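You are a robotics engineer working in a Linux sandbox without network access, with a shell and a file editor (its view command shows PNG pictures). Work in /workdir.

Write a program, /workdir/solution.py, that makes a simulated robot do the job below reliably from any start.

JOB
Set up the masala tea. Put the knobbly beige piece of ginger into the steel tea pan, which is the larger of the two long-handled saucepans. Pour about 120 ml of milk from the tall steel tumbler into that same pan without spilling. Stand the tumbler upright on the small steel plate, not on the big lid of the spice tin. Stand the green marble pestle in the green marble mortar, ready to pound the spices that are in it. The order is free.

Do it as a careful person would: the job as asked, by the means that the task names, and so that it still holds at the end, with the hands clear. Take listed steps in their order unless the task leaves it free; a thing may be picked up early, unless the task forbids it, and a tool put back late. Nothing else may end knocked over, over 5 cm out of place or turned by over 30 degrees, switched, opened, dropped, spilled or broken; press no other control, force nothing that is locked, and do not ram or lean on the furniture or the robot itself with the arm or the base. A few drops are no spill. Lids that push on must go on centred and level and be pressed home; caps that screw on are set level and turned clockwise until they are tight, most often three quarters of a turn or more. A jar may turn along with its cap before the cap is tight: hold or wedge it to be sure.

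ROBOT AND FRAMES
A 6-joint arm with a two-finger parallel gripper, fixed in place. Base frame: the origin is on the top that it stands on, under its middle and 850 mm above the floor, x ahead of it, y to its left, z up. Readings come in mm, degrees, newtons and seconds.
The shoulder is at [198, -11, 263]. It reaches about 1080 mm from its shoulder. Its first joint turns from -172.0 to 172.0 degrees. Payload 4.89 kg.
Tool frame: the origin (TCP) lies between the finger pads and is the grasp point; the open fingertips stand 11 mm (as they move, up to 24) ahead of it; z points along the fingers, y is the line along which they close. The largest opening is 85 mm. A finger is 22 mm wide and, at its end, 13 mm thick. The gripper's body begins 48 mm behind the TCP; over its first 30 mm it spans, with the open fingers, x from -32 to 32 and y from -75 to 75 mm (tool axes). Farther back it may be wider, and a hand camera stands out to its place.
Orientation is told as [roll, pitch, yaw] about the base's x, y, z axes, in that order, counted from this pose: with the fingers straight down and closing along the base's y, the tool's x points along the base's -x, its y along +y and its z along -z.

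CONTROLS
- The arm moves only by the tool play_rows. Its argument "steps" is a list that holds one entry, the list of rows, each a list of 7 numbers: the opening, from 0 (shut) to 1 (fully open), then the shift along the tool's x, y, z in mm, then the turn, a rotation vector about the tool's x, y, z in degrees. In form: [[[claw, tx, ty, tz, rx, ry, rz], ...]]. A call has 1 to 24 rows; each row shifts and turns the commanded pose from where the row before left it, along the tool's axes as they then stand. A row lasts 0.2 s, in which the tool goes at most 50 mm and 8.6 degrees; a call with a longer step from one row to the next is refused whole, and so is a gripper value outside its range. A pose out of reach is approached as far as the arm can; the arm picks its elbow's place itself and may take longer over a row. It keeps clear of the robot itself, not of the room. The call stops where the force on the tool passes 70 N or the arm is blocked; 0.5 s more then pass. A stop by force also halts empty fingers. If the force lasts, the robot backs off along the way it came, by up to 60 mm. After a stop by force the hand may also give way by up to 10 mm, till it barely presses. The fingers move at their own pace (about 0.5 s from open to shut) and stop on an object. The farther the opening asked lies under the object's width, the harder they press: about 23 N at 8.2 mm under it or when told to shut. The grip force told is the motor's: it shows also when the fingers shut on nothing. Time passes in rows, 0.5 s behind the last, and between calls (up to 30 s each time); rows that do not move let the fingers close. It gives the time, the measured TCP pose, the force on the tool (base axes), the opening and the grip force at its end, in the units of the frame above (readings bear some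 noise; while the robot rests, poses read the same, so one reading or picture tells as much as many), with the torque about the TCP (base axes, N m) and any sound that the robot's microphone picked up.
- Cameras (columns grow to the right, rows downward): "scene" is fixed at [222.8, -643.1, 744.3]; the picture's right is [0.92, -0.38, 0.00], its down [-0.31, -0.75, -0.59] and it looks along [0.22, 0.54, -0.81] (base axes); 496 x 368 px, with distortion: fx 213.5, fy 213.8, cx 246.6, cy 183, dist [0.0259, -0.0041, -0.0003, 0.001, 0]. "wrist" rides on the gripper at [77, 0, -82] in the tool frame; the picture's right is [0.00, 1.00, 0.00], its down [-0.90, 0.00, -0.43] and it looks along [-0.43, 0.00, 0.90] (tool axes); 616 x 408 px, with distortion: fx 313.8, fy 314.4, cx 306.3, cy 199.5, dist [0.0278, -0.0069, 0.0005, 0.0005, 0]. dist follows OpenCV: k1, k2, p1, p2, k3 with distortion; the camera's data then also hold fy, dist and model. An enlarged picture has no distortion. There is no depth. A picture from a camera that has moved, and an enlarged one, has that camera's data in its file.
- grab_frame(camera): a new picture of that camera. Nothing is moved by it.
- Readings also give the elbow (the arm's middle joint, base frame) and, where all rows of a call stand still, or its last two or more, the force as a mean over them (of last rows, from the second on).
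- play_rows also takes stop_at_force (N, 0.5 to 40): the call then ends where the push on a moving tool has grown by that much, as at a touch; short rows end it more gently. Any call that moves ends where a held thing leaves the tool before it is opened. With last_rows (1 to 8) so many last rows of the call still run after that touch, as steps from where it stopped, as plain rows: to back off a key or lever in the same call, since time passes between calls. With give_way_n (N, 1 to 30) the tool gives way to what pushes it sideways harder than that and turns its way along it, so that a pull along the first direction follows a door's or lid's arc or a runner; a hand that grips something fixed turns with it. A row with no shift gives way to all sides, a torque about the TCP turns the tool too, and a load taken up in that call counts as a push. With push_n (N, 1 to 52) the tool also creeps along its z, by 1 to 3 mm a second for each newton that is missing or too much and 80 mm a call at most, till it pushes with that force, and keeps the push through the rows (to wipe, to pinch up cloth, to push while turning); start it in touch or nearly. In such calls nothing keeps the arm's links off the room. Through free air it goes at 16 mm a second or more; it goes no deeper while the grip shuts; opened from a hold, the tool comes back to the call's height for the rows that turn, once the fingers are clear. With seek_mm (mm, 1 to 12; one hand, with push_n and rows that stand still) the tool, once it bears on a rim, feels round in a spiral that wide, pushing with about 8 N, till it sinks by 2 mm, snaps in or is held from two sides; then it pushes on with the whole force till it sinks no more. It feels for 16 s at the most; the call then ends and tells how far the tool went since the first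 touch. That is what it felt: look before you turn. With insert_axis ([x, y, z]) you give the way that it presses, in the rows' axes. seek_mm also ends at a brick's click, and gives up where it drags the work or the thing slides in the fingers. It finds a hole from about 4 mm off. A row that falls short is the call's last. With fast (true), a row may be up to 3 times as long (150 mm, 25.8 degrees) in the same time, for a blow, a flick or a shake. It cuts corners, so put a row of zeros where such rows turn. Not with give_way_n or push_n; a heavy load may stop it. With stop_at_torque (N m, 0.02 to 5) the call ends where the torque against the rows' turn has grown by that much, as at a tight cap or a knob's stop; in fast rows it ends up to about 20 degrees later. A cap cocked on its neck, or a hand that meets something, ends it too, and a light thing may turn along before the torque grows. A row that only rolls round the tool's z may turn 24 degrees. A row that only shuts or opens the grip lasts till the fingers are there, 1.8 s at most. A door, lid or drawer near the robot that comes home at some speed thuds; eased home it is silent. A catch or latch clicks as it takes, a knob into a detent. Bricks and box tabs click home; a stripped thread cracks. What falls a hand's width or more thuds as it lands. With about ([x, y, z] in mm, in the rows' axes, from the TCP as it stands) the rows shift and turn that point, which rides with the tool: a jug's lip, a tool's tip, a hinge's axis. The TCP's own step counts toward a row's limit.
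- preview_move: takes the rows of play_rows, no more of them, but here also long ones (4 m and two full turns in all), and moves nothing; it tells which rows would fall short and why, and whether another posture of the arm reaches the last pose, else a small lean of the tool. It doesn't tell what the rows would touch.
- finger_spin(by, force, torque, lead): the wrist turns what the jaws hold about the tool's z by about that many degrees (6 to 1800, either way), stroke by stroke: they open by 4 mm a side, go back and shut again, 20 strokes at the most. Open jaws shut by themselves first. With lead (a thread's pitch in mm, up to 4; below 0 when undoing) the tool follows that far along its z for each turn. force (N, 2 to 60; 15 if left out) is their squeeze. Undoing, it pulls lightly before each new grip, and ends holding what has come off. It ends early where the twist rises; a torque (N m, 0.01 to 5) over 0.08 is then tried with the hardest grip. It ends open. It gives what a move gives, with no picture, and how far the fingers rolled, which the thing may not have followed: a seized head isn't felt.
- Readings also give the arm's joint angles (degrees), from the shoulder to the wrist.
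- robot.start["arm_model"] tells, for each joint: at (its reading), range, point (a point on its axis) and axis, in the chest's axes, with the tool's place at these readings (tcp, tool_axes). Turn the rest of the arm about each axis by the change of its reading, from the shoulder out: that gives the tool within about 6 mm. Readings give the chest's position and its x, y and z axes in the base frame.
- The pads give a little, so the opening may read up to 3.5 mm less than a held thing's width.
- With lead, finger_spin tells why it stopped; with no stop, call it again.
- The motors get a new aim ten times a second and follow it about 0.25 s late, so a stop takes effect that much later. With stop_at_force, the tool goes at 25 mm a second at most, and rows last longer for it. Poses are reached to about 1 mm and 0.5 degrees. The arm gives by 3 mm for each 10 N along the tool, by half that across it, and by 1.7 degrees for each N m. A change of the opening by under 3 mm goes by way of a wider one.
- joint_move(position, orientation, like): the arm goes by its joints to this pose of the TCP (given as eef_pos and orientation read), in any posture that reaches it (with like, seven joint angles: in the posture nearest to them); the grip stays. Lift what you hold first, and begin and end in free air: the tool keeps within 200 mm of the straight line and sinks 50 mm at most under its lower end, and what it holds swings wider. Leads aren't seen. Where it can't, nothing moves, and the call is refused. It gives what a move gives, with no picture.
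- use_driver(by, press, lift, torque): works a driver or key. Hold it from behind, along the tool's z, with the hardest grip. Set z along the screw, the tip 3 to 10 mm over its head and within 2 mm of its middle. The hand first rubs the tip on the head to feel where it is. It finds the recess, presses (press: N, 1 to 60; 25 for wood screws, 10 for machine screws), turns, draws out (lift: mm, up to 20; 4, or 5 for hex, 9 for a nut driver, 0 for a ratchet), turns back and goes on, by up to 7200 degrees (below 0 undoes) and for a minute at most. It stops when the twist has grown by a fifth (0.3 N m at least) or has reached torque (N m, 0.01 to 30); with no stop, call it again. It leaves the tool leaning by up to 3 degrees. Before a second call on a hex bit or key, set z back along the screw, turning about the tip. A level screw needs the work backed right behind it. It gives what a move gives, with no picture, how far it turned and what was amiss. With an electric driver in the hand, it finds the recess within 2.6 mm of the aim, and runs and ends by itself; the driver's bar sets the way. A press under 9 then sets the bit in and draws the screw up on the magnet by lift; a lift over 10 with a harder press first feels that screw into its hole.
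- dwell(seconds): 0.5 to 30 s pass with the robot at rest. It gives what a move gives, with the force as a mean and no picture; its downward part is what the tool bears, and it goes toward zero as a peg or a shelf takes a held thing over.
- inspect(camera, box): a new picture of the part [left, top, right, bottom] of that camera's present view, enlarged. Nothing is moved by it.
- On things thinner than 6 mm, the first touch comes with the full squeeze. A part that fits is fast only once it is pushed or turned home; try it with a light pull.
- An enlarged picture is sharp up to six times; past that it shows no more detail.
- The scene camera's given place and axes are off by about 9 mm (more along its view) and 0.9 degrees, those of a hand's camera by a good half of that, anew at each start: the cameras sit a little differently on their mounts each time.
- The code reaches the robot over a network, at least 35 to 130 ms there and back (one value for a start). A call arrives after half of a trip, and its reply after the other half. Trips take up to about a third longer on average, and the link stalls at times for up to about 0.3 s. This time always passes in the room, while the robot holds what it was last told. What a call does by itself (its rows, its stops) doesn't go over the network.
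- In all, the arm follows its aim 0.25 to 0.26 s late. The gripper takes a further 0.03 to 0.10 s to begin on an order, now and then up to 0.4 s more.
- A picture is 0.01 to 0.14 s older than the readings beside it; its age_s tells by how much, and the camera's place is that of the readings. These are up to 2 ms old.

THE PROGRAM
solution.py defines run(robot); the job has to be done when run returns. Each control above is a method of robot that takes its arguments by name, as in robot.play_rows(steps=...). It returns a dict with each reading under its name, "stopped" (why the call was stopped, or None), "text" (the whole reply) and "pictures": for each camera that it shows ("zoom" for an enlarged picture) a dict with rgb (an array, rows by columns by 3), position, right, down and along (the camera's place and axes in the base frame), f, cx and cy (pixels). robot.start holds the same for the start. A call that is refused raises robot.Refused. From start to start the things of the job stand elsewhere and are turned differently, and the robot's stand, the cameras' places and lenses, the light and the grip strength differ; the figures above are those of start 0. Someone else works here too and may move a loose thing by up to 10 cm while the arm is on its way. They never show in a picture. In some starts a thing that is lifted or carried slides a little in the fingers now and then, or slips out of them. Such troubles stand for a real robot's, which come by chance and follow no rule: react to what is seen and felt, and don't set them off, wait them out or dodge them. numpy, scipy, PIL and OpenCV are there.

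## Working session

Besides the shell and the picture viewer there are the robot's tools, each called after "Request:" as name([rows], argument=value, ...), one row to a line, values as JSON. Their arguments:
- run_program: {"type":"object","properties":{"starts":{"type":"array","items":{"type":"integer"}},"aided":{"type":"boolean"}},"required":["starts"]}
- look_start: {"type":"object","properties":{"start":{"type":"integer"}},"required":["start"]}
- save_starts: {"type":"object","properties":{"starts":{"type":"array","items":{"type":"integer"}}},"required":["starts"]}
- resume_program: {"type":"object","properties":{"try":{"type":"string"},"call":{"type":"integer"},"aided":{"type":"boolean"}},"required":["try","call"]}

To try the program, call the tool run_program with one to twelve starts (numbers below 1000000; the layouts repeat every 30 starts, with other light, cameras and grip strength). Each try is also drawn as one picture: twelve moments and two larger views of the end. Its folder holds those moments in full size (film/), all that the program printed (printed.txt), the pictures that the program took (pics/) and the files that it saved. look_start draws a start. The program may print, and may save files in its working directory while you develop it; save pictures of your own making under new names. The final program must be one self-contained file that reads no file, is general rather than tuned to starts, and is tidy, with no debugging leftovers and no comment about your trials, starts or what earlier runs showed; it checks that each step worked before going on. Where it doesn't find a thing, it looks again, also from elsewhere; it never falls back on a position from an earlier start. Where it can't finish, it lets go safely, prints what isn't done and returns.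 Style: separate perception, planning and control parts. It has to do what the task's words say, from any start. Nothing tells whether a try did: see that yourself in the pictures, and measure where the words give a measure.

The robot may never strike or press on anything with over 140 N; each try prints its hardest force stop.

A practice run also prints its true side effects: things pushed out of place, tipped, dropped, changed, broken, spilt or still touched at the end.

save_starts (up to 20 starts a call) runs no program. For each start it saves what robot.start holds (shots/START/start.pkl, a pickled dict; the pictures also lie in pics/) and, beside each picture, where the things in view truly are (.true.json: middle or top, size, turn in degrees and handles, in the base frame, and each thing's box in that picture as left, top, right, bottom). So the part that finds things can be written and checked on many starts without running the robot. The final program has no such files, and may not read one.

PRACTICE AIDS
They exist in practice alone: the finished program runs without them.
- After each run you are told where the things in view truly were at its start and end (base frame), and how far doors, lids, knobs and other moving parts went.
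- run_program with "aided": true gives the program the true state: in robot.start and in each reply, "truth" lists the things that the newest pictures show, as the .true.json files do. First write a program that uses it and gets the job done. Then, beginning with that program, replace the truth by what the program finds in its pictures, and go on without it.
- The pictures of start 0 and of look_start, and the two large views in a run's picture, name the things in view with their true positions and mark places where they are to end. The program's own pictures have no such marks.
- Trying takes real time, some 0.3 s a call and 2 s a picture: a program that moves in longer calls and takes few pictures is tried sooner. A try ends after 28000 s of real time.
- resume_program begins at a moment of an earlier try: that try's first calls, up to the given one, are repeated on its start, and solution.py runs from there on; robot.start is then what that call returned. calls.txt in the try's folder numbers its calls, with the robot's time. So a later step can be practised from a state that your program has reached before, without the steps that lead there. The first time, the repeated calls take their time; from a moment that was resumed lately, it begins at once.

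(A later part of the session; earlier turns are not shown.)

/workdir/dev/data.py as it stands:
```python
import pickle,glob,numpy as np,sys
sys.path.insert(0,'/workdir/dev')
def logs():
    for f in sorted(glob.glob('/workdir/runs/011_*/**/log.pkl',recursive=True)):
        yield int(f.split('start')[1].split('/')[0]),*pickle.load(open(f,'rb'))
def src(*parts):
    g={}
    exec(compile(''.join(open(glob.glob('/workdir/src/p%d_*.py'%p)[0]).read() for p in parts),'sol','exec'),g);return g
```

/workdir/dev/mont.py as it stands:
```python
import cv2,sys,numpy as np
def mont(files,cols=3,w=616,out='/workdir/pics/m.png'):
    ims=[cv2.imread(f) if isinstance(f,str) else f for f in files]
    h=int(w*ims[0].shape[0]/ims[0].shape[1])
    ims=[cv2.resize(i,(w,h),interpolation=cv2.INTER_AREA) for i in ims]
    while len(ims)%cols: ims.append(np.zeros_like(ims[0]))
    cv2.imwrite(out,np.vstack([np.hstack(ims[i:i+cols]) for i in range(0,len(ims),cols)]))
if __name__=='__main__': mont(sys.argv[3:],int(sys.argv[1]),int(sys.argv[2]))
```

```bash
cd /workdir && python3 dev/lg.py 024_start157:17 18 19 26 27 37; grep -E "weigh|held|TROUBLE|pour_once|take tumbler|stand_tumbler" runs/024_start151/dbg.txt | cut -c1-200; for s in 152 154 155; do echo $s;  grep -E "weigh|held|TROUBLE|pour_once|take tumbler" runs/024_start$s/dbg.txt | cut -c1-200; done
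```

```text
[117] weigh 3.0 [41.9 79.6]
[126] take tumbler [ 370.  -344.5   68.5   42.    80. ] w71.8 hold foot[-66.5  -0.9  16.9] up79.6
[128] weigh 282.1 [41.9 79.6]
[130] find_held_tumbler hold foot[-66.6  -0.   18.1] up79.3 0.89 pic21 w71.8
[135] weigh 282.6 [-24.2  51.6]
[137] find_held_tumbler hold foot[-67.3  -0.   16.8] up79.3 0.83 pic22 w71.8
[141] find_held_tumbler hold foot[-67.3  -0.   17.4] up78.8 0.84 pic23 w71.8
[150] weigh 179.6 [-24.2  51.2]
[150] pour_once extra 0.0 poured 103 left 94
[154] weigh 179.6 [-24.2  51.2]
[156] find_held_tumbler hold foot[-65.3  -0.   23.6] up74.4 0.93 pic24 w71.3
[156] TROUBLE in pour_once the tumbler has swung in the fingers [ 621.4 -423.   328.7  -24.2   51.2] 71.3 None
[161] find_held_tumbler hold foot[-64.4  -0.   25.9] up73.5 0.89 pic25 w71.3
[166] stand_tumbler True
[194] weigh -0.5 [41.9 80.1]
[203] take tumbler [ 368.9 -346.6   68.5   42.    80. ] w71.3 hold foot[-67.1  -0.5  15.6] up80.1
[205] weigh 183.6 [41.9 80. ]
[207] find_held_tumbler hold foot[-66.8  -0.   16.9] up79.7 0.88 pic32 w71.3
[212] weigh 182.1 [-24.2  51.9]
[214] find_held_tumbler hold foot[-67.5  -0.   15.2] up79.9 0.84 pic33 w71.3
[218] find_held_tumbler hold foot[-67.7  -0.   16.7] up79.2 0.84 pic34 w71.3
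[226] weigh 165.8 [-24.5  51.9]
[228] weigh 163.8 [-24.5  51.9]
[228] pour_once extra 0.0 poured 118 left 80
[233] find_held_tumbler hold foot[-66.5  -0.   19.1] up78.1 0.88 pic35 w71.3
[237] find_held_tumbler hold foot[-66.6  -0.   19. ] up78.1 0.89 pic36 w71.3
[243] stand_tumbler True
152
[96] weigh 3.0 [107.9  79.9]
[106] take tumbler [ 209.1 -294.9   68.5  108.    80. ] w71.3 hold foot[-67.3  -0.9  16.2] up79.9
[108] weigh 281.6 [107.9  79.8]
[110] find_held_tumbler hold foot[-67.   -0.   18.1] up79.3 0.88 pic18 w71.3
[116] weigh 282.1 [-24.   51.4]
[118] find_held_tumbler hold foot[-66.7  -0.   18.3] up79.2 0.80 pic19 w71.3
[123] find_held_tumbler hold foot[-66.6  -0.   18.2] up79.1 0.82 pic20 w71.3
[131] weigh 164.8 [-24.3  51.5]
[131] pour_once extra 0.0 poured 117 left 79
[136] find_held_tumbler hold foot[-65.9  -0.   19.5] up78.7 0.85 pic21 w71.3
[141] find_held_tumbler hold foot[-65.6  -0.   19.5] up78.9 0.88 pic22 w71.3
154
[92] weigh 2.5 [107.7  80. ]
[101] take tumbler [368.2   7.6  68.5 108.   80. ] w72.3 hold foot[-66.5  -0.1  17.3] up80.0
[103] weigh 281.1 [107.7  79.9]
[105] find_held_tumbler hold foot[-66.2   0.   18.3] up79.8 0.93 pic18 w72.3
[109] weigh 282.1 [24.1 51.5]
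[111] find_held_tumbler hold foot[-66.1  -0.   19.1] up79.0 0.85 pic19 w72.3
[116] find_held_tumbler hold foot[-66.   -0.   19.3] up78.9 0.82 pic20 w72.3
[124] weigh 156.9 [23.6 51.5]
[124] pour_once extra 0.0 poured 125 left 71
[129] find_held_tumbler hold foot[-53.5   0.   25.7] up73.2 0.79 pic21 w68.4
[134] find_held_tumbler hold foot[-54.   0.  25.] up73.4 0.84 pic22 w68.4
155
[113] weigh 0.5 [113.7  80.1]
[123] take tumbler [ 182.  -294.6   68.5  114.    80. ] w71.6 hold foot[-67.   -0.2  16.6] up80.1
[125] weigh 281.6 [113.6  80.1]
[127] find_held_tumbler hold foot[-67.6  -0.   17.9] up79.2 0.98 pic20 w71.6
[132] weigh 277.1 [-24.1  51. ]
[134] find_held_tumbler hold foot[-66.5  -0.   21.5] up77.9 0.86 pic21 w70.3
[139] find_held_tumbler hold foot[-66.4  -0.   21. ] up78.0 0.85 pic22 w70.3
[148] weigh 155.9 [-24.4  50.7]
[148] pour_once extra 0.0 poured 123 left 72
[152] find_held_tumbler hold foot[-66.6  -0.   21.6] up78.0 0.74 pic23 w70.3
[156] find_held_tumbler hold foot[-66.4  -0.   20.8] up78.2 0.85 pic24 w70.3
```

View /workdir/pics/m.png

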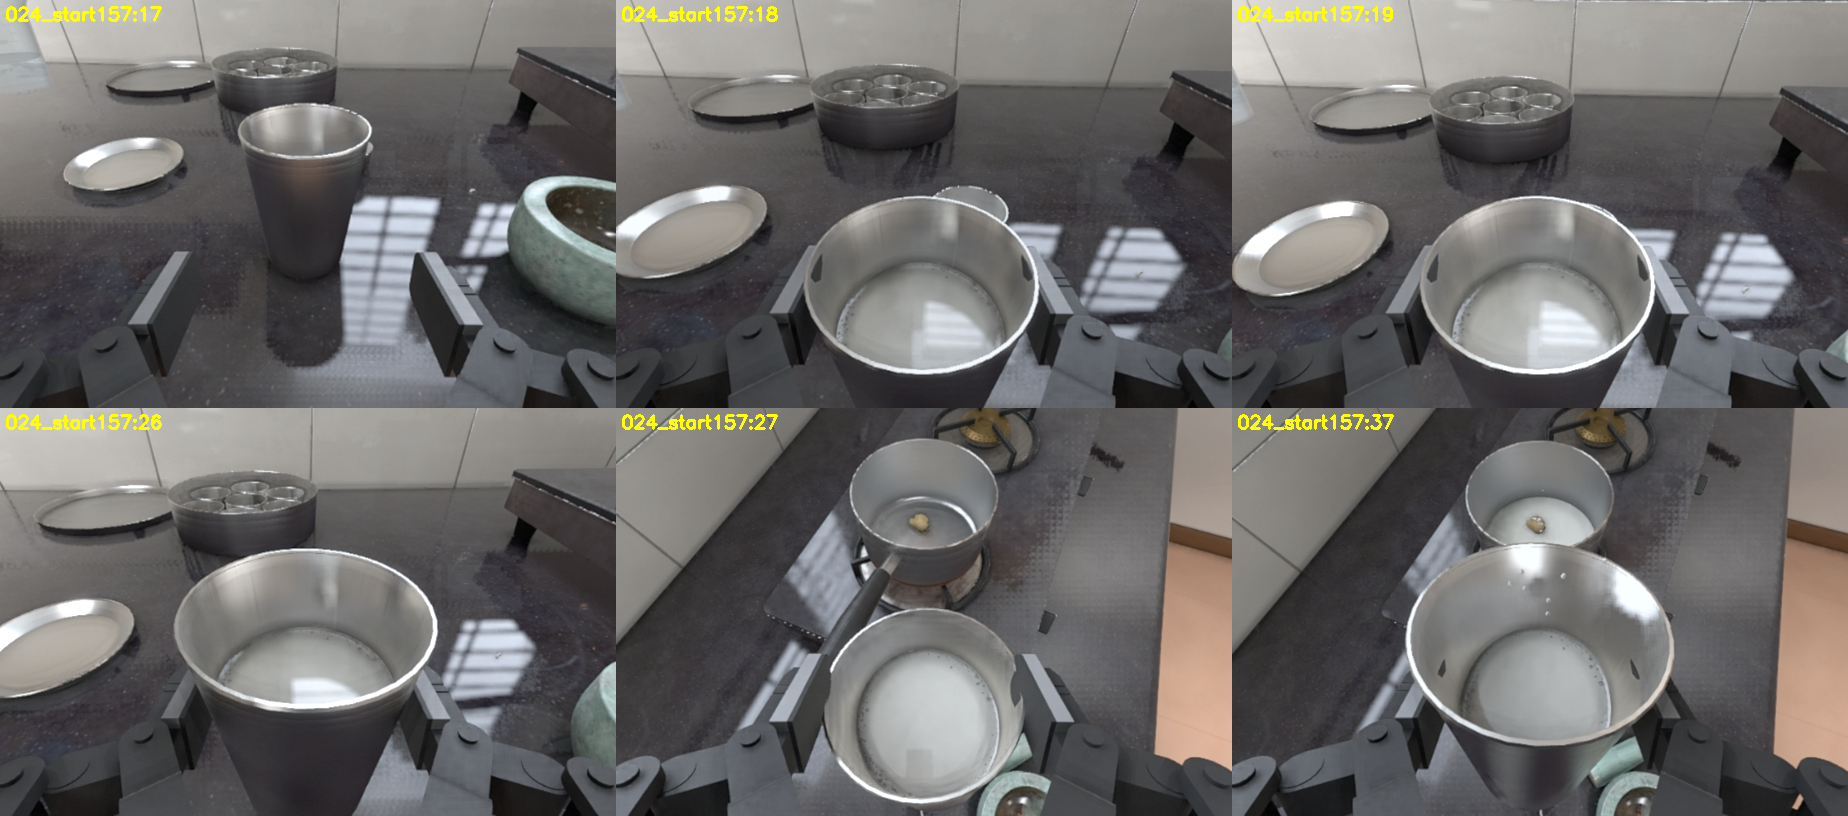

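```bash
cd /workdir && cat dev/x_grip.py; for s in 121 122 123 141; do echo == $s; grep -v -E "miss|confirm|dwell" runs/019_start$s/dbg.txt | cut -c1-170 | head -70; done
```

```text
def _true_hold(c,tag):
    r=c.robot.r.grab_frame(camera='wrist');T=r.get('truth') or []
    T=T['things'] if isinstance(T,dict) else T
    for x in T:
        if x['name']=='tall steel tumbler':
            P,A=c.arm.frame;loc=A.T@(np.array(x['centre'])-P)
            _p('  ',tag,'mid',loc,'tilt',x.get('tilt'),'hand',round(80-c.arm.pose[4],1),'yaw',x.get('yaw'),'w',c.arm.width,'N',c.arm.reading['gripper_force'])
            _LOG.append(dict(pic=r['pictures']['wrist'],frame=c.arm.frame,mount=c.kitchen.mount.copy(),neutral=c.kitchen.neutral,things={},hold=c.hold and tuple(c.hold),call=_S['calls'],width=c.arm.width,truth=x,first=_S.get('first')))
            return loc
def _run(robot):
    c=Cook(robot);k=c.kitchen;c.survey(0);c.locate('pan')
    Cook.see_tumbler_in_hand=lambda s:True
    for depth,under in ((48,None),(48,5.0),(34,5.0),(34,None)):
        def gr(rim): return [(0,approach(make_pose(rim.centre-depth*UP-5*heading(y),y,80),100)) for y in np.arange(0.,360,6)]
        GRIPS['tumbler']=Grip(gr,85.,55.,80.,85.)
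        c.locate('tumbler');path=c.arrive('tumbler',lambda:rank(c.room('tumbler'),gr(k.things['tumbler']),hand_shape(85)))
        c.reach_in(path[0],path[-1]);centre,axis=k.things.pop('tumbler');place,axes=c.arm.frame;foot=centre-104.5*UP
        _p('VARIANT',depth,under)
        dia=2*(30+0.0928*(104.5-depth+11))
        if under:
            c.arm.grip(dia-under-2,gently=True);c.arm.rest()
        else:
            c.arm.grip(60,gently=True);c.arm.grip(0.)
        c.hold=Hold('tumbler',axes.T@(foot-place),axes.T@axis);c.taken_from=(foot,path);_S['first']=(tuple(c.hold),c.arm.width)
        l0=_true_hold(c,'grip');h0=c.hold
        up=shifted(path[-1],45*UP);c.move(up,8.)
        try:
          for trip in range(4):
            P=c.go(rank(c.room(),[(a,[shifted(q,30*UP) for q in b]) for a,b in pour_options(c.hold,k.place('pan'),74)],hand_shape(72,c.hold)));_true_hold(c,'pan ')
            spot=at_height(P[-1,:3]+pose_axes(P[-1])@lip_of(c.hold),239)
            c.tilt(spot,P[0,3],28,38);c.tilt(spot,P[0,3],38,28);c.move(P[0]);_true_hold(c,'tilt')
            c.go([np.array([up])]);l=_true_hold(c,'home')
            if l is not None and abs(l[0]-l0[0])>18: break
        except Trouble as e: _p('x',e)
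        l=_true_hold(c,'end ');c.hold=h0._replace(foot=h0.foot+(l-l0)*[1,0,1])
        if not c.stand_tumbler(foot): _p('cannot');return
== 121
[28] survey dir-44.8 -148 h136 mortar [ 474.6 -441.9]; pan [ 827.6 -515.6]; tin [587.1 -20.5]; tumbler [ 374.  -341.8]; plate [ 417.2 -154.3]; cup [ 480.9 -275.6]; pestle
VARIANT 48 None
   grip mid [-2.5  0.   5.2] tilt 0 hand 0.1 yaw -118.0 w 69.1 N 33.8
   pan  mid [-2.6  0.1  6.2] tilt 28 hand 27.9 yaw 174.0 w 67.9 N 35.0
   tilt mid [-2.8 -0.3  5.7] tilt 28 hand 28.3 yaw 173.0 w 67.9 N 34.9
   home mid [-2.5  0.8  5.8] tilt 1 hand -0.0 yaw -122.0 w 67.9 N 35.5
   pan  mid [-2.5  0.4  5.9] tilt 28 hand 28.1 yaw 174.0 w 67.9 N 34.5
   tilt mid [-3.2 -0.2  6.2] tilt 28 hand 28.3 yaw 174.0 w 67.9 N 35.4
   home mid [ 5.5 -0.3  5.8] tilt 0 hand 0.4 yaw -123.0 w 66.1 N 29.8
   pan  mid [ 5.4 -0.2  6.5] tilt 28 hand 28.4 yaw 173.0 w 66.1 N 29.8
   tilt mid [10.2 -0.1  6.2] tilt 27 hand 28.3 yaw 173.0 w 65.6 N 34.3
   home mid [ 9.6 -0.4  6.7] tilt 1 hand 0.3 yaw -123.0 w 65.6 N 34.2
   pan  mid [9.3 0.1 5.7] tilt 27 hand 28.3 yaw 173.0 w 65.8 N 34.7
   tilt mid [ 9.3 -0.7  6.2] tilt 27 hand 28.2 yaw 173.0 w 65.8 N 34.4
   home mid [9.5 0.1 6.4] tilt 1 hand 0.4 yaw -122.0 w 65.8 N 34.8
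   end  mid [9.5 0.1 6.4] tilt 1 hand 0.4 yaw -122.0 w 65.8 N 34.8
[103] touch_down 0.28 [ 374.3 -344.9]
[105] stand_tumbler True
VARIANT 48 5.0
   grip mid [-2.1 -0.5  5.8] tilt 0 hand 0.3 yaw -122.0 w 68.0 N 8.3
   pan  mid [-6.3 -0.   7.7] tilt 29 hand 28.2 yaw 173.0 w 68.8 N 10.8
   tilt mid [-5.8  0.3  8. ] tilt 29 hand 28.5 yaw 174.0 w 68.8 N 10.6
   home mid [-9.5 -0.1 17.4] tilt 1 hand 0.5 yaw -123.0 w 69.6 N 13.2
   pan  mid [-9.5 -0.3 17.3] tilt 28 hand 28.3 yaw 173.0 w 69.6 N 13.5
   tilt mid [-9.4 -0.3 17.8] tilt 28 hand 28.4 yaw 173.0 w 69.6 N 12.9
   home mid [-9.3  0.2 17.5] tilt 0 hand 0.2 yaw -123.0 w 69.6 N 13.0
   pan  mid [-8.2 -0.3 24.8] tilt 26 hand 28.3 yaw 173.0 w 69.6 N 12.8
   tilt mid [-7.8  0.1 24.8] tilt 26 hand 28.4 yaw 173.0 w 69.6 N 12.8
   home mid [-9.  -0.  24.9] tilt 1 hand 0.2 yaw -123.0 w 69.6 N 13.3
   pan  mid [-9.2 -0.4 25.5] tilt 29 hand 28.1 yaw 173.0 w 69.6 N 13.0
   tilt mid [-9.3 -0.1 25. ] tilt 29 hand 28.5 yaw 173.0 w 69.6 N 13.7
   home mid [-9.3 -0.1 24.8] tilt 1 hand 0.2 yaw -123.0 w 69.6 N 13.7
   end  mid [-9.3 -0.1 24.8] tilt 1 hand 0.2 yaw -123.0 w 69.6 N 13.7
[175] touch_down -0.13 [ 377.5 -343.8]
[178] stand_tumbler True
VARIANT 34 5.0
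   grip mid [-16.3  -0.2   9.3] tilt 0 hand 0.2 yaw -122.0 w 70.7 N 8.1
   pan  mid [-17.1   0.8  10. ] tilt 26 hand 28.0 yaw 173.0 w 70.7 N 8.2
   tilt mid [-17.   -0.   10.5] tilt 26 hand 28.3 yaw 173.0 w 70.7 N 8.8
   home mid [-23.9   0.2  17. ] tilt 2 hand 0.8 yaw -123.0 w 72.3 N 13.4
   pan  mid [-24.1   0.2  16.6] tilt 29 hand 28.2 yaw 173.0 w 72.3 N 13.5
   tilt mid [-24.1   0.7  17.5] tilt 29 hand 28.4 yaw 173.0 w 72.3 N 13.0
   home mid [-25.1   0.   16.9] tilt 2 hand 0.7 yaw -122.0 w 72.3 N 13.6
   pan  mid [-24.4   0.1  17. ] tilt 30 hand 28.5 yaw 174.0 w 72.3 N 13.4
   tilt mid [-24.6   0.2  17.4] tilt 29 hand 28.4 yaw 173.0 w 72.3 N 13.1
   home mid [-22.9  -0.2  24.4] tilt 3 hand 0.6 yaw -123.0 w 72.3 N 13.7
   pan  mid [-22.7  -0.1  24.8] tilt 25 hand 28.1 yaw 172.0 w 72.3 N 13.4
   tilt mid [-23.9   0.   24.3] tilt 25 hand 28.4 yaw 173.0 w 72.3 N 13.9
   home mid [-23.8  -0.   24.4] tilt 2 hand 0.7 yaw -122.0 w 72.3 N 13.8
   end  mid [-23.8  -0.   24.4] tilt 2 hand 0.7 yaw -122.0 w 72.3 N 13.8
[250] touch_down 0.96 [ 376.4 -345.7]
[253] stand_tumbler True
VARIANT 34 None
   grip mid [-16.1   0.3   8.4] tilt 0 hand 0.7 yaw -116.0 w 71.9 N 34.7
   pan  mid [-16.1  -0.2   8.5] tilt 28 hand 28.8 yaw -180.0 w 72.6 N 33.9
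   tilt mid [-16.7   0.5   8.8] tilt 28 hand 28.7 yaw 180.0 w 72.6 N 34.2
   home mid [-17.3  -0.6   8.9] tilt 1 hand -0.2 yaw -117.0 w 72.6 N 34.6
   pan  mid [-16.5   0.2   9. ] tilt 28 hand 28.6 yaw 180.0 w 72.6 N 34.5
   tilt mid [-16.8  -0.7   8.9] tilt 28 hand 28.9 yaw 180.0 w 72.6 N 34.6
   home mid [-17.5  -0.4   9. ] tilt 1 hand -0.2 yaw -117.0 w 72.6 N 34.5
   pan  mid [-17.3   0.4   9.2] tilt 28 hand 28.5 yaw 180.0 w 72.6 N 34.7
   tilt mid [-17.3   0.2   9.3] tilt 28 hand 28.8 yaw 180.0 w 72.6 N 34.3
   home mid [-16.8   0.3   9.1] tilt 1 hand -0.0 yaw -120.0 w 71.7 N 32.5
   pan  mid [-17.2   0.5   9.4] tilt 28 hand 28.5 yaw 176.0 w 71.7 N 33.1
   tilt mid [-17.1   0.1  10. ] tilt 27 hand 28.8 yaw 176.0 w 71.7 N 32.5
   home mid [-13.2  -0.2   9.8] tilt 2 hand -0.0 yaw -123.0 w 70.2 N 28.2
   end  mid [-13.2  -0.2   9.8] tilt 2 hand -0.0 yaw -123.0 w 70.2 N 28.2
[321] touch_down -5.16 [ 375.8 -341.8]
[324] stand_tumbler True
== 122
[26] survey dir-44.9 -146 h172 mortar [ 438.3 -381.6]; pan [563.3 -82.9]; tin [472.  154.8]; tumbler [ 206.5 -289.2]; plate [ 442.7 -141.4]; cup [572.5  50.7]; pestle [ 5
[46] TROUBLE in locate the pan is not seen [ 629.6 -151.1  306.6  134.5   55.4] 85.2 None
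== 123
[26] survey dir-44.8 -146 h136 mortar [ 497.2 -491.8]; pan [ 827.6 -515. ]; tin [587.6 -19.3]; tumbler [ 322.8 -254.9]; plate [295.7 -89.2]; cup [ 481.3 -274.5]; pestle [
VARIANT 48 None
   grip mid [-3.2  0.3  5.6] tilt 0 hand 0.3 yaw 128.0 w 69.6 N 35.2
   pan  mid [-2.9  0.   6.3] tilt 28 hand 27.9 yaw 50.0 w 69.2 N 32.4
   tilt mid [-2.8 -0.5  6.3] tilt 28 hand 28.2 yaw 49.0 w 69.2 N 33.0
   home mid [-2.8 -0.1  6.4] tilt 0 hand 0.3 yaw 132.0 w 69.2 N 32.5
   pan  mid [-3.4  0.1  6.3] tilt 28 hand 28.3 yaw 50.0 w 69.2 N 33.1
   tilt mid [-3.2 -0.2  6.3] tilt 28 hand 28.2 yaw 50.0 w 69.2 N 32.1
   home mid [ 1.  -0.2  6.6] tilt 1 hand 0.4 yaw 136.0 w 67.7 N 35.3
   pan  mid [ 3.9 -0.3  5.8] tilt 27 hand 28.0 yaw 53.0 w 67.0 N 33.5
   tilt mid [4.3 0.4 6.8] tilt 27 hand 28.1 yaw 53.0 w 67.0 N 33.2
   home mid [ 8.7 -0.5  6.3] tilt 0 hand 0.1 yaw 135.0 w 66.0 N 30.0
   pan  mid [ 9.5 -0.2  6.1] tilt 28 hand 28.2 yaw 53.0 w 66.0 N 30.4
   tilt mid [8.9 0.3 6.6] tilt 28 hand 28.4 yaw 53.0 w 66.0 N 30.1
   home mid [13.8  0.1  5.8] tilt 0 hand 0.5 yaw 135.0 w 65.0 N 33.8
   end  mid [13.8  0.1  5.8] tilt 0 hand 0.5 yaw 135.0 w 65.0 N 33.8
[95] touch_down -0.50 [ 322.2 -255.1]
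[97] stand_tumbler True
VARIANT 48 5.0
   grip mid [-1.8  0.1  4.5] tilt 0 hand 0.3 yaw 136.0 w 67.9 N 10.2
   pan  mid [-2.6  0.1  4.5] tilt 28 hand 27.9 yaw 54.0 w 67.9 N 10.5
   tilt mid [-2.7 -0.1  7.7] tilt 27 hand 28.1 yaw 53.0 w 67.9 N 10.5
   home mid [-2.6  0.3  7.8] tilt 1 hand 0.3 yaw 135.0 w 67.9 N 10.7
   pan  mid [-2.9 -0.4  8.1] tilt 27 hand 28.1 yaw 53.0 w 67.9 N 10.9
   tilt mid [-2.5 -0.5  7.4] tilt 27 hand 28.1 yaw 53.0 w 67.9 N 11.3
   home mid [-2.6 -0.5  7.9] tilt 1 hand 0.3 yaw 136.0 w 67.9 N 11.1
   pan  mid [-5.3  0.1 12.5] tilt 29 hand 28.2 yaw 53.0 w 68.4 N 13.1
   tilt mid [-2.6 -0.4 19.7] tilt 27 hand 28.3 yaw 53.0 w 68.4 N 13.0
   home mid [-3.3 -0.6 22.8] tilt 3 hand 0.3 yaw 135.0 w 68.4 N 14.1
   pan  mid [-4.5 -0.3 24.7] tilt 33 hand 28.2 yaw 54.0 w 68.8 N 14.5
   tilt mid [-4.7 -0.4 24.6] tilt 33 hand 28.2 yaw 54.0 w 68.8 N 15.0
   home mid [-5.4  0.1 24.6] tilt 5 hand 0.5 yaw 135.0 w 68.8 N 14.6
   end  mid [-5.4  0.1 24.6] tilt 5 hand 0.5 yaw 135.0 w 68.8 N 14.6
[163] touch_down 1.38 [ 324.4 -255.7]
[165] stand_tumbler True
VARIANT 34 5.0
   grip mid [-16.1  -0.    8.8] tilt 0 hand 0.3 yaw 141.0 w 71.0 N 11.1
   pan  mid [-16.7  -0.5   8.1] tilt 28 hand 28.3 yaw 53.0 w 71.0 N 10.8
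   tilt mid [-14.6   0.6  17.8] tilt 20 hand 28.2 yaw 51.0 w 71.0 N 11.1
   home mid [-14.8  -0.5  18. ] tilt 8 hand 0.6 yaw 141.0 w 71.0 N 11.3
   pan  mid [-15.1   0.3  17.7] tilt 20 hand 28.2 yaw 51.0 w 71.0 N 11.3
   tilt mid [-14.8   0.1  17.6] tilt 20 hand 28.3 yaw 52.0 w 71.0 N 11.2
   home mid [-14.6   0.1  18.1] tilt 8 hand 0.5 yaw 141.0 w 71.0 N 11.4
   pan  mid [-16.   -0.1  23.1] tilt 24 hand 28.0 yaw 53.0 w 71.2 N 13.6
   tilt mid [-16.3   0.   22.7] tilt 24 hand 27.9 yaw 53.0 w 71.2 N 13.8
   home mid [-16.5   0.2  23.1] tilt 4 hand 0.4 yaw 141.0 w 71.2 N 13.9
   pan  mid [-16.6   0.4  22.8] tilt 24 hand 28.1 yaw 53.0 w 71.2 N 14.2
   tilt mid [-16.8  -0.2  23.2] tilt 24 hand 28.3 yaw 53.0 w 71.2 N 14.5
   home mid [-16.7  -0.4  27.5] tilt 2 hand 0.5 yaw 141.0 w 71.2 N 14.1
   end  mid [-16.7  -0.4  27.5] tilt 2 hand 0.5 yaw 141.0 w 71.2 N 14.1
[235] touch_down -0.43 [ 319.4 -264.2]
[237] stand_tumbler True
VARIANT 34 None
   grip mid [-16.8  -0.    7.3] tilt 0 hand 0.4 yaw 148.0 w 72.4 N 35.1
   pan  mid [-17.7   0.2   8.5] tilt 28 hand 28.3 yaw 59.0 w 72.4 N 35.0
   tilt mid [-17.3  -0.5   8.4] tilt 28 hand 28.1 yaw 59.0 w 72.4 N 34.8
   home mid [-17.7   0.6   8.3] tilt 1 hand -0.1 yaw 147.0 w 72.4 N 35.0
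   pan  mid [-17.9   0.3   8.2] tilt 28 hand 28.6 yaw 58.0 w 72.4 N 35.7
   tilt mid [-16.9   0.8  10.6] tilt 27 hand 28.7 yaw 55.0 w 71.3 N 32.8
   home mid [-16.3   0.3  10.2] tilt 2 hand -0.2 yaw 141.0 w 70.2 N 29.8
   pan  mid [-16.2   0.1   9.5] tilt 27 hand 28.6 yaw 52.0 w 71.0 N 30.2
   tilt mid [-16.1   0.2  10.3] tilt 27 hand 28.7 yaw 52.0 w 71.0 N 29.9
   home mid [-16.5   0.5  10. ] tilt 1 hand 0.1 yaw 141.0 w 71.0 N 30.4
   pan  mid [-11.6  -0.1   9. ] tilt 27 hand 28.5 yaw 52.0 w 70.1 N 35.1
   tilt mid [-11.9   0.    9.3] tilt 27 hand 28.4 yaw 52.0 w 70.1 N 34.7
   home mid [-12.2   0.3  10. ] tilt 1 hand 0.2 yaw 141.0 w 70.1 N 35.3
   end  mid [-12.2   0.3  10. ] tilt 1 hand 0.2 yaw 141.0 w 70.1 N 35.3
[305] touch_down 0.44 [ 318.  -259.5]
[307] stand_tumbler True
== 141
[29] survey dir-44.8 -147 h136 mortar [ 346.4 -424.9]; pan [ 792.9 -481.1]; tin [552.3  13.8]; tumbler [ 270.3 -290.2]; plate [ 352.5 -149.3]; cup [ 446.4 -241. ]; pestle
VARIANT 48 None
   grip mid [-2.6  0.2  6.1] tilt 0 hand -0.2 yaw 37.0 w 70.0 N 26.8
   pan  mid [-3.6 -0.2  5.2] tilt 28 hand 27.4 yaw -38.0 w 70.0 N 26.2
   tilt mid [-3.4 -0.3  5.1] tilt 28 hand 27.8 yaw -38.0 w 70.0 N 26.2
   home mid [-3.6  0.2  5.7] tilt 0 hand -0.1 yaw 37.0 w 70.0 N 26.6
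   pan  mid [-3.7  0.3  5.5] tilt 28 hand 27.5 yaw -38.0 w 70.0 N 26.6
   tilt mid [-3.3 -0.4  6. ] tilt 28 hand 27.7 yaw -38.0 w 70.0 N 26.3
   home mid [-4.1 -0.5  5.5] tilt 0 hand -0.1 yaw 37.0 w 70.0 N 27.1
   pan  mid [-3.6 -0.6  5.5] tilt 28 hand 27.6 yaw -38.0 w 70.0 N 27.0
   tilt mid [-4.4  0.2  5.3] tilt 28 hand 27.6 yaw -38.0 w 70.0 N 27.0
   home mid [-4.1 -0.2  6.1] tilt 0 hand 0.1 yaw 37.0 w 70.0 N 27.0
   pan  mid [-4.2 -0.5  5.6] tilt 27 hand 27.3 yaw -38.0 w 70.0 N 27.0
   tilt mid [-3.7  0.2  5.9] tilt 28 hand 27.9 yaw -38.0 w 70.0 N 26.8
   home mid [-4.5 -0.2  5.2] tilt 0 hand -0.1 yaw 37.0 w 70.0 N 27.6
   end  mid [-4.5 -0.2  5.2] tilt 0 hand -0.1 yaw 37.0 w 70.0 N 27.6
[103] touch_down -0.19 [ 269.1 -288.6]
[105] stand_tumbler True
VARIANT 48 5.0
   grip mid [-2.1  0.3  4.9] tilt 0 hand -0.1 yaw 163.0 w 68.5 N 12.0
   pan  mid [-3.  -0.   4.4] tilt 28 hand 27.8 yaw 89.0 w 68.9 N 11.6
   tilt mid [-3.   0.5  4.4] tilt 28 hand 28.2 yaw 89.0 w 68.9 N 12.2
   home mid [-2.4  0.3  4.8] tilt 0 hand 0.1 yaw 163.0 w 68.9 N 12.0
   pan  mid [-3.2 -0.5  5. ] tilt 28 hand 28.1 yaw 89.0 w 68.9 N 12.0
   tilt mid [-3.5 -0.5  4.8] tilt 28 hand 28.1 yaw 89.0 w 68.9 N 12.5
   home mid [-3.2 -0.2  4.6] tilt 0 hand -0.1 yaw 163.0 w 68.9 N 12.2
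   pan  mid [-3.4 -0.5  5.4] tilt 28 hand 28.0 yaw 89.0 w 68.9 N 12.6
   tilt mid [-3.8 -0.2  5.1] tilt 28 hand 28.1 yaw 89.0 w 68.9 N 12.2
   home mid [-3.3 -0.1  5.1] tilt 0 hand 0.0 yaw 163.0 w 68.9 N 12.4
   pan  mid [-3.7 -0.1  5.3] tilt 27 hand 27.7 yaw 89.0 w 68.9 N 12.4
   tilt mid [-3.8 -0.2  4.7] tilt 28 hand 28.1 yaw 89.0 w 68.9 N 12.5
   home mid [-3.7 -0.5  5.5] tilt 0 hand -0.0 yaw 163.0 w 68.9 N 12.6
   end  mid [-3.7 -0.5  5.5] tilt 0 hand -0.0 yaw 163.0 w 68.9 N 12.6
[172] touch_down -0.29 [ 270.  -287.9]
[174] stand_tumbler True
VARIANT 34 5.0
   grip mid [-15.7   0.    8.1] tilt 0 hand 0.1 yaw 163.0 w 71.3 N 12.6
   pan  mid [-16.4  -0.4   9.3] tilt 26 hand 28.0 yaw 89.0 w 71.3 N 11.9
   tilt mid [-15.3  -0.9  12.3] tilt 21 hand 28.6 yaw 89.0 w 70.9 N 11.1
   home mid [-15.3  -1.2  12.8] tilt 8 hand 0.2 yaw 163.0 w 70.9 N 11.3
   pan  mid [-16.2  -1.3  12.4] tilt 21 hand 28.3 yaw 90.0 w 70.9 N 11.5
   tilt mid [-15.7  -1.1  12. ] tilt 21 hand 28.4 yaw 89.0 w 70.9 N 11.3
   home mid [-16.   -1.1  12.4] tilt 8 hand 0.2 yaw 163.0 w 70.9 N 11.0
   pan  mid [-16.1  -1.3  12.7] tilt 21 hand 28.1 yaw 90.0 w 71.3 N 11.7
   tilt mid [-15.9  -1.4  12.6] tilt 21 hand 28.5 yaw 90.0 w 71.3 N 11.4
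   home mid [-16.2  -1.2  12.7] tilt 8 hand 0.1 yaw 164.0 w 71.3 N 11.9
   pan  mid [-16.4  -1.   12.6] tilt 21 hand 28.2 yaw 89.0 w 71.3 N 11.7
   tilt mid [-16.2  -0.5  12.4] tilt 21 hand 28.4 yaw 89.0 w 71.3 N 11.6
   home mid [-16.7  -1.8  12.5] tilt 8 hand 0.1 yaw 163.0 w 71.3 N 11.9
   end  mid [-16.7  -1.8  12.5] tilt 8 hand 0.1 yaw 163.0 w 71.3 N 11.9
[242] touch_down 2.28 [ 269.5 -291.8]
[244] stand_tumbler True
VARIANT 34 None
   grip mid [-16.2  -0.3   8.3] tilt 1 hand -0.1 yaw 163.0 w 71.1 N 29.4
   pan  mid [-16.5   0.1   8.2] tilt 28 hand 27.9 yaw 89.0 w 71.1 N 29.5
   tilt mid [-16.3  -0.3   8.5] tilt 28 hand 28.4 yaw 89.0 w 71.1 N 29.7
   home mid [-16.7  -0.3   8.1] tilt 1 hand 0.1 yaw 163.0 w 71.1 N 29.5
   pan  mid [-17.2  -0.8   7.7] tilt 28 hand 28.2 yaw 89.0 w 71.1 N 29.4
   tilt mid [-16.8  -0.2   8.7] tilt 28 hand 28.2 yaw 89.0 w 71.1 N 29.6
   home mid [-17.4  -0.5   7.8] tilt 1 hand -0.2 yaw 163.0 w 71.1 N 29.5
   pan  mid [-17.5  -0.6   8. ] tilt 28 hand 27.9 yaw 90.0 w 71.1 N 29.4
   tilt mid [-17.6  -0.4   7.8] tilt 28 hand 28.1 yaw 89.0 w 71.1 N 30.5
   home mid [-17.4  -0.8   8.5] tilt 1 hand -0.1 yaw 163.0 w 71.1 N 29.3
   pan  mid [-17.6  -0.6   7.5] tilt 28 hand 27.9 yaw 89.0 w 71.1 N 29.6
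   tilt mid [-18.   -0.9   8.6] tilt 28 hand 28.3 yaw 89.0 w 71.1 N 29.7
   home mid [-17.5   0.    8.3] tilt 1 hand 0.0 yaw 163.0 w 71.1 N 29.8
   end  mid [-17.5   0.    8.3] tilt 1 hand 0.0 yaw 163.0 w 71.1 N 29.8
[317] touch_down 0.12 [ 271.3 -284.5]
[319] stand_tumbler True
```

```bash
cd /workdir && grep -E "weigh|held|TROUBLE|pour_once|take |stand_tumbler|STOP|SOUND" runs/018_start120/dbg.txt | cut -c1-200 | head -60; echo; grep -H -E "not in the hand|SOUND" runs/0*/dbg.txt | cut -c1-220
```

```text
[47] take ginger [ 543.8 -736.2   24.9 -160.5    0. ] w20.5 hold foot[ 0.2 -0.3 17.8] up90.1
[93] weigh -3.0 [41.7 80. ]
[102] take tumbler [ 351.6 -357.    56.5   42.    80. ] w70.0 hold foot[-55.1  -0.4  14.9] up80.0
[104] weigh 282.6 [41.7 79.9]
[106] find_held_tumbler hold foot[-54.9   0.   17.8] up78.9 0.89 pic18
[110] weigh 284.5 [-24.1  51.1]
[114] find_held_tumbler hold foot[-26.8  -0.   69.8] up40.1 0.54 pic20
[118] find_held_tumbler hold foot[-32.8  -0.   68.8] up42.9 0.39 pic21
[118] TROUBLE in pour_once the tumbler is not seen in the hand [ 777.4 -494.   312.2  -24.2    4.5] 73.6 None
[126] find_held_tumbler hold foot[-43.1  -0.   49.3] up55.4 0.42 pic22
[130] stand_tumbler False
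[151] TROUBLE in locate the tumbler is not seen [ 546.  -639.2  429.2   25.2   40.1] 85.2 stopped in row 14: the force on the tool changed by as much as was asked; the commanded pose now lies on the r
[170] TROUBLE in locate the tumbler is not seen [ 516.5 -447.8  428.4  -35.1   40.6] 85.2 stopped in row 14: the force on the tool changed by as much as was asked; the commanded pose now lies on the r
[191] TROUBLE in locate the tumbler is not seen [ 556.2 -636.1  428.2   15.2   40.4] 85.2 stopped in row 14: the force on the tool changed by as much as was asked; the commanded pose now lies on the r
[213] TROUBLE in locate the tumbler is not seen [ 509.9 -493.2  430.   -19.9   40.4] 85.2 stopped in row 14: the force on the tool changed by as much as was asked; the commanded pose now lies on the r
[233] TROUBLE in locate the tumbler is not seen [ 512.4 -541.7  429.9   -4.7   40.1] 85.2 stopped in row 14: the force on the tool changed by as much as was asked; the commanded pose now lies on the r
[254] TROUBLE in locate the tumbler is not seen [ 545.1 -639.7  427.6   25.    40.2] 85.2 stopped in row 14: the force on the tool changed by as much as was asked; the commanded pose now lies on the r
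[273] TROUBLE in locate the tumbler is not seen [ 516.2 -448.1  427.9  -35.1   40.4] 85.2 stopped in row 14: the force on the tool changed by as much as was asked; the commanded pose now lies on the r
[293] TROUBLE in locate the tumbler is not seen [ 557.2 -637.4  428.1   14.9   40.1] 85.2 stopped in row 14: the force on the tool changed by as much as was asked; the commanded pose now lies on the r
[312] TROUBLE in locate the tumbler is not seen [ 508.9 -493.6  427.9  -20.    40.1] 85.2 stopped in row 14: the force on the tool changed by as much as was asked; the commanded pose now lies on the r
[350] take pestle [ 483.7 -610.    28.   155.7   35. ] w29.3 hold foot[54.8  0.3 54. ] up-54.7

runs/013_start61/dbg.txt:[42] SOUND 0.0001], [-0.0003, 1.0, -0.0002], [-0.0001, 0.0002, 1.0]]
runs/013_start61/dbg.txt:[44] TROUBLE in check_grip the ginger is not in the hand [ 577.3 -644.8  140.6   98.9  -18.2] 0.0 stopped in row 7: the held thing left the tool; the commanded pose is now the measured one
runs/013_start65/dbg.txt:[39] TROUBLE in check_grip the ginger is not in the hand [ 670.6 -761.5   42.9  141.9  -24.7] 0.2 stopped in row 4: the held thing left the tool; the commanded pose is now the measured one
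runs/013_start65/dbg.txt:[70] TROUBLE in check_grip the ginger is not in the hand [ 681.5 -765.3   32.4  145.1  -24.4] 0.0 stopped in row 4: the held thing left the tool; the commanded pose is now the measured one
runs/013_start65/dbg.txt:[107] TROUBLE in check_grip the ginger is not in the hand [ 687.2 -765.6   27.6  135.3  -36. ] 0.0 stopped in row 2: the held thing left the tool; the commanded pose is now the measured one
runs/013_start65/dbg.txt:[141] TROUBLE in check_grip the ginger is not in the hand [ 699.5 -775.1   27.7  153.   -36.3] 0.3 stopped in row 2: the held thing left the tool; the commanded pose is now the measured one
runs/013_start72/dbg.txt:[36] TROUBLE in check_grip the ginger is not in the hand [1045.   -40.4   27.5  207.6  -35.9] 0.0 None
runs/024_start157/dbg.txt:[181] TROUBLE in check_grip the tumbler is not in the hand [ 436.7 -389.7  186.3   20.6   69.8] 0.1 stopped in row 15: the held thing left the tool; the commanded pose is now the measured one
```

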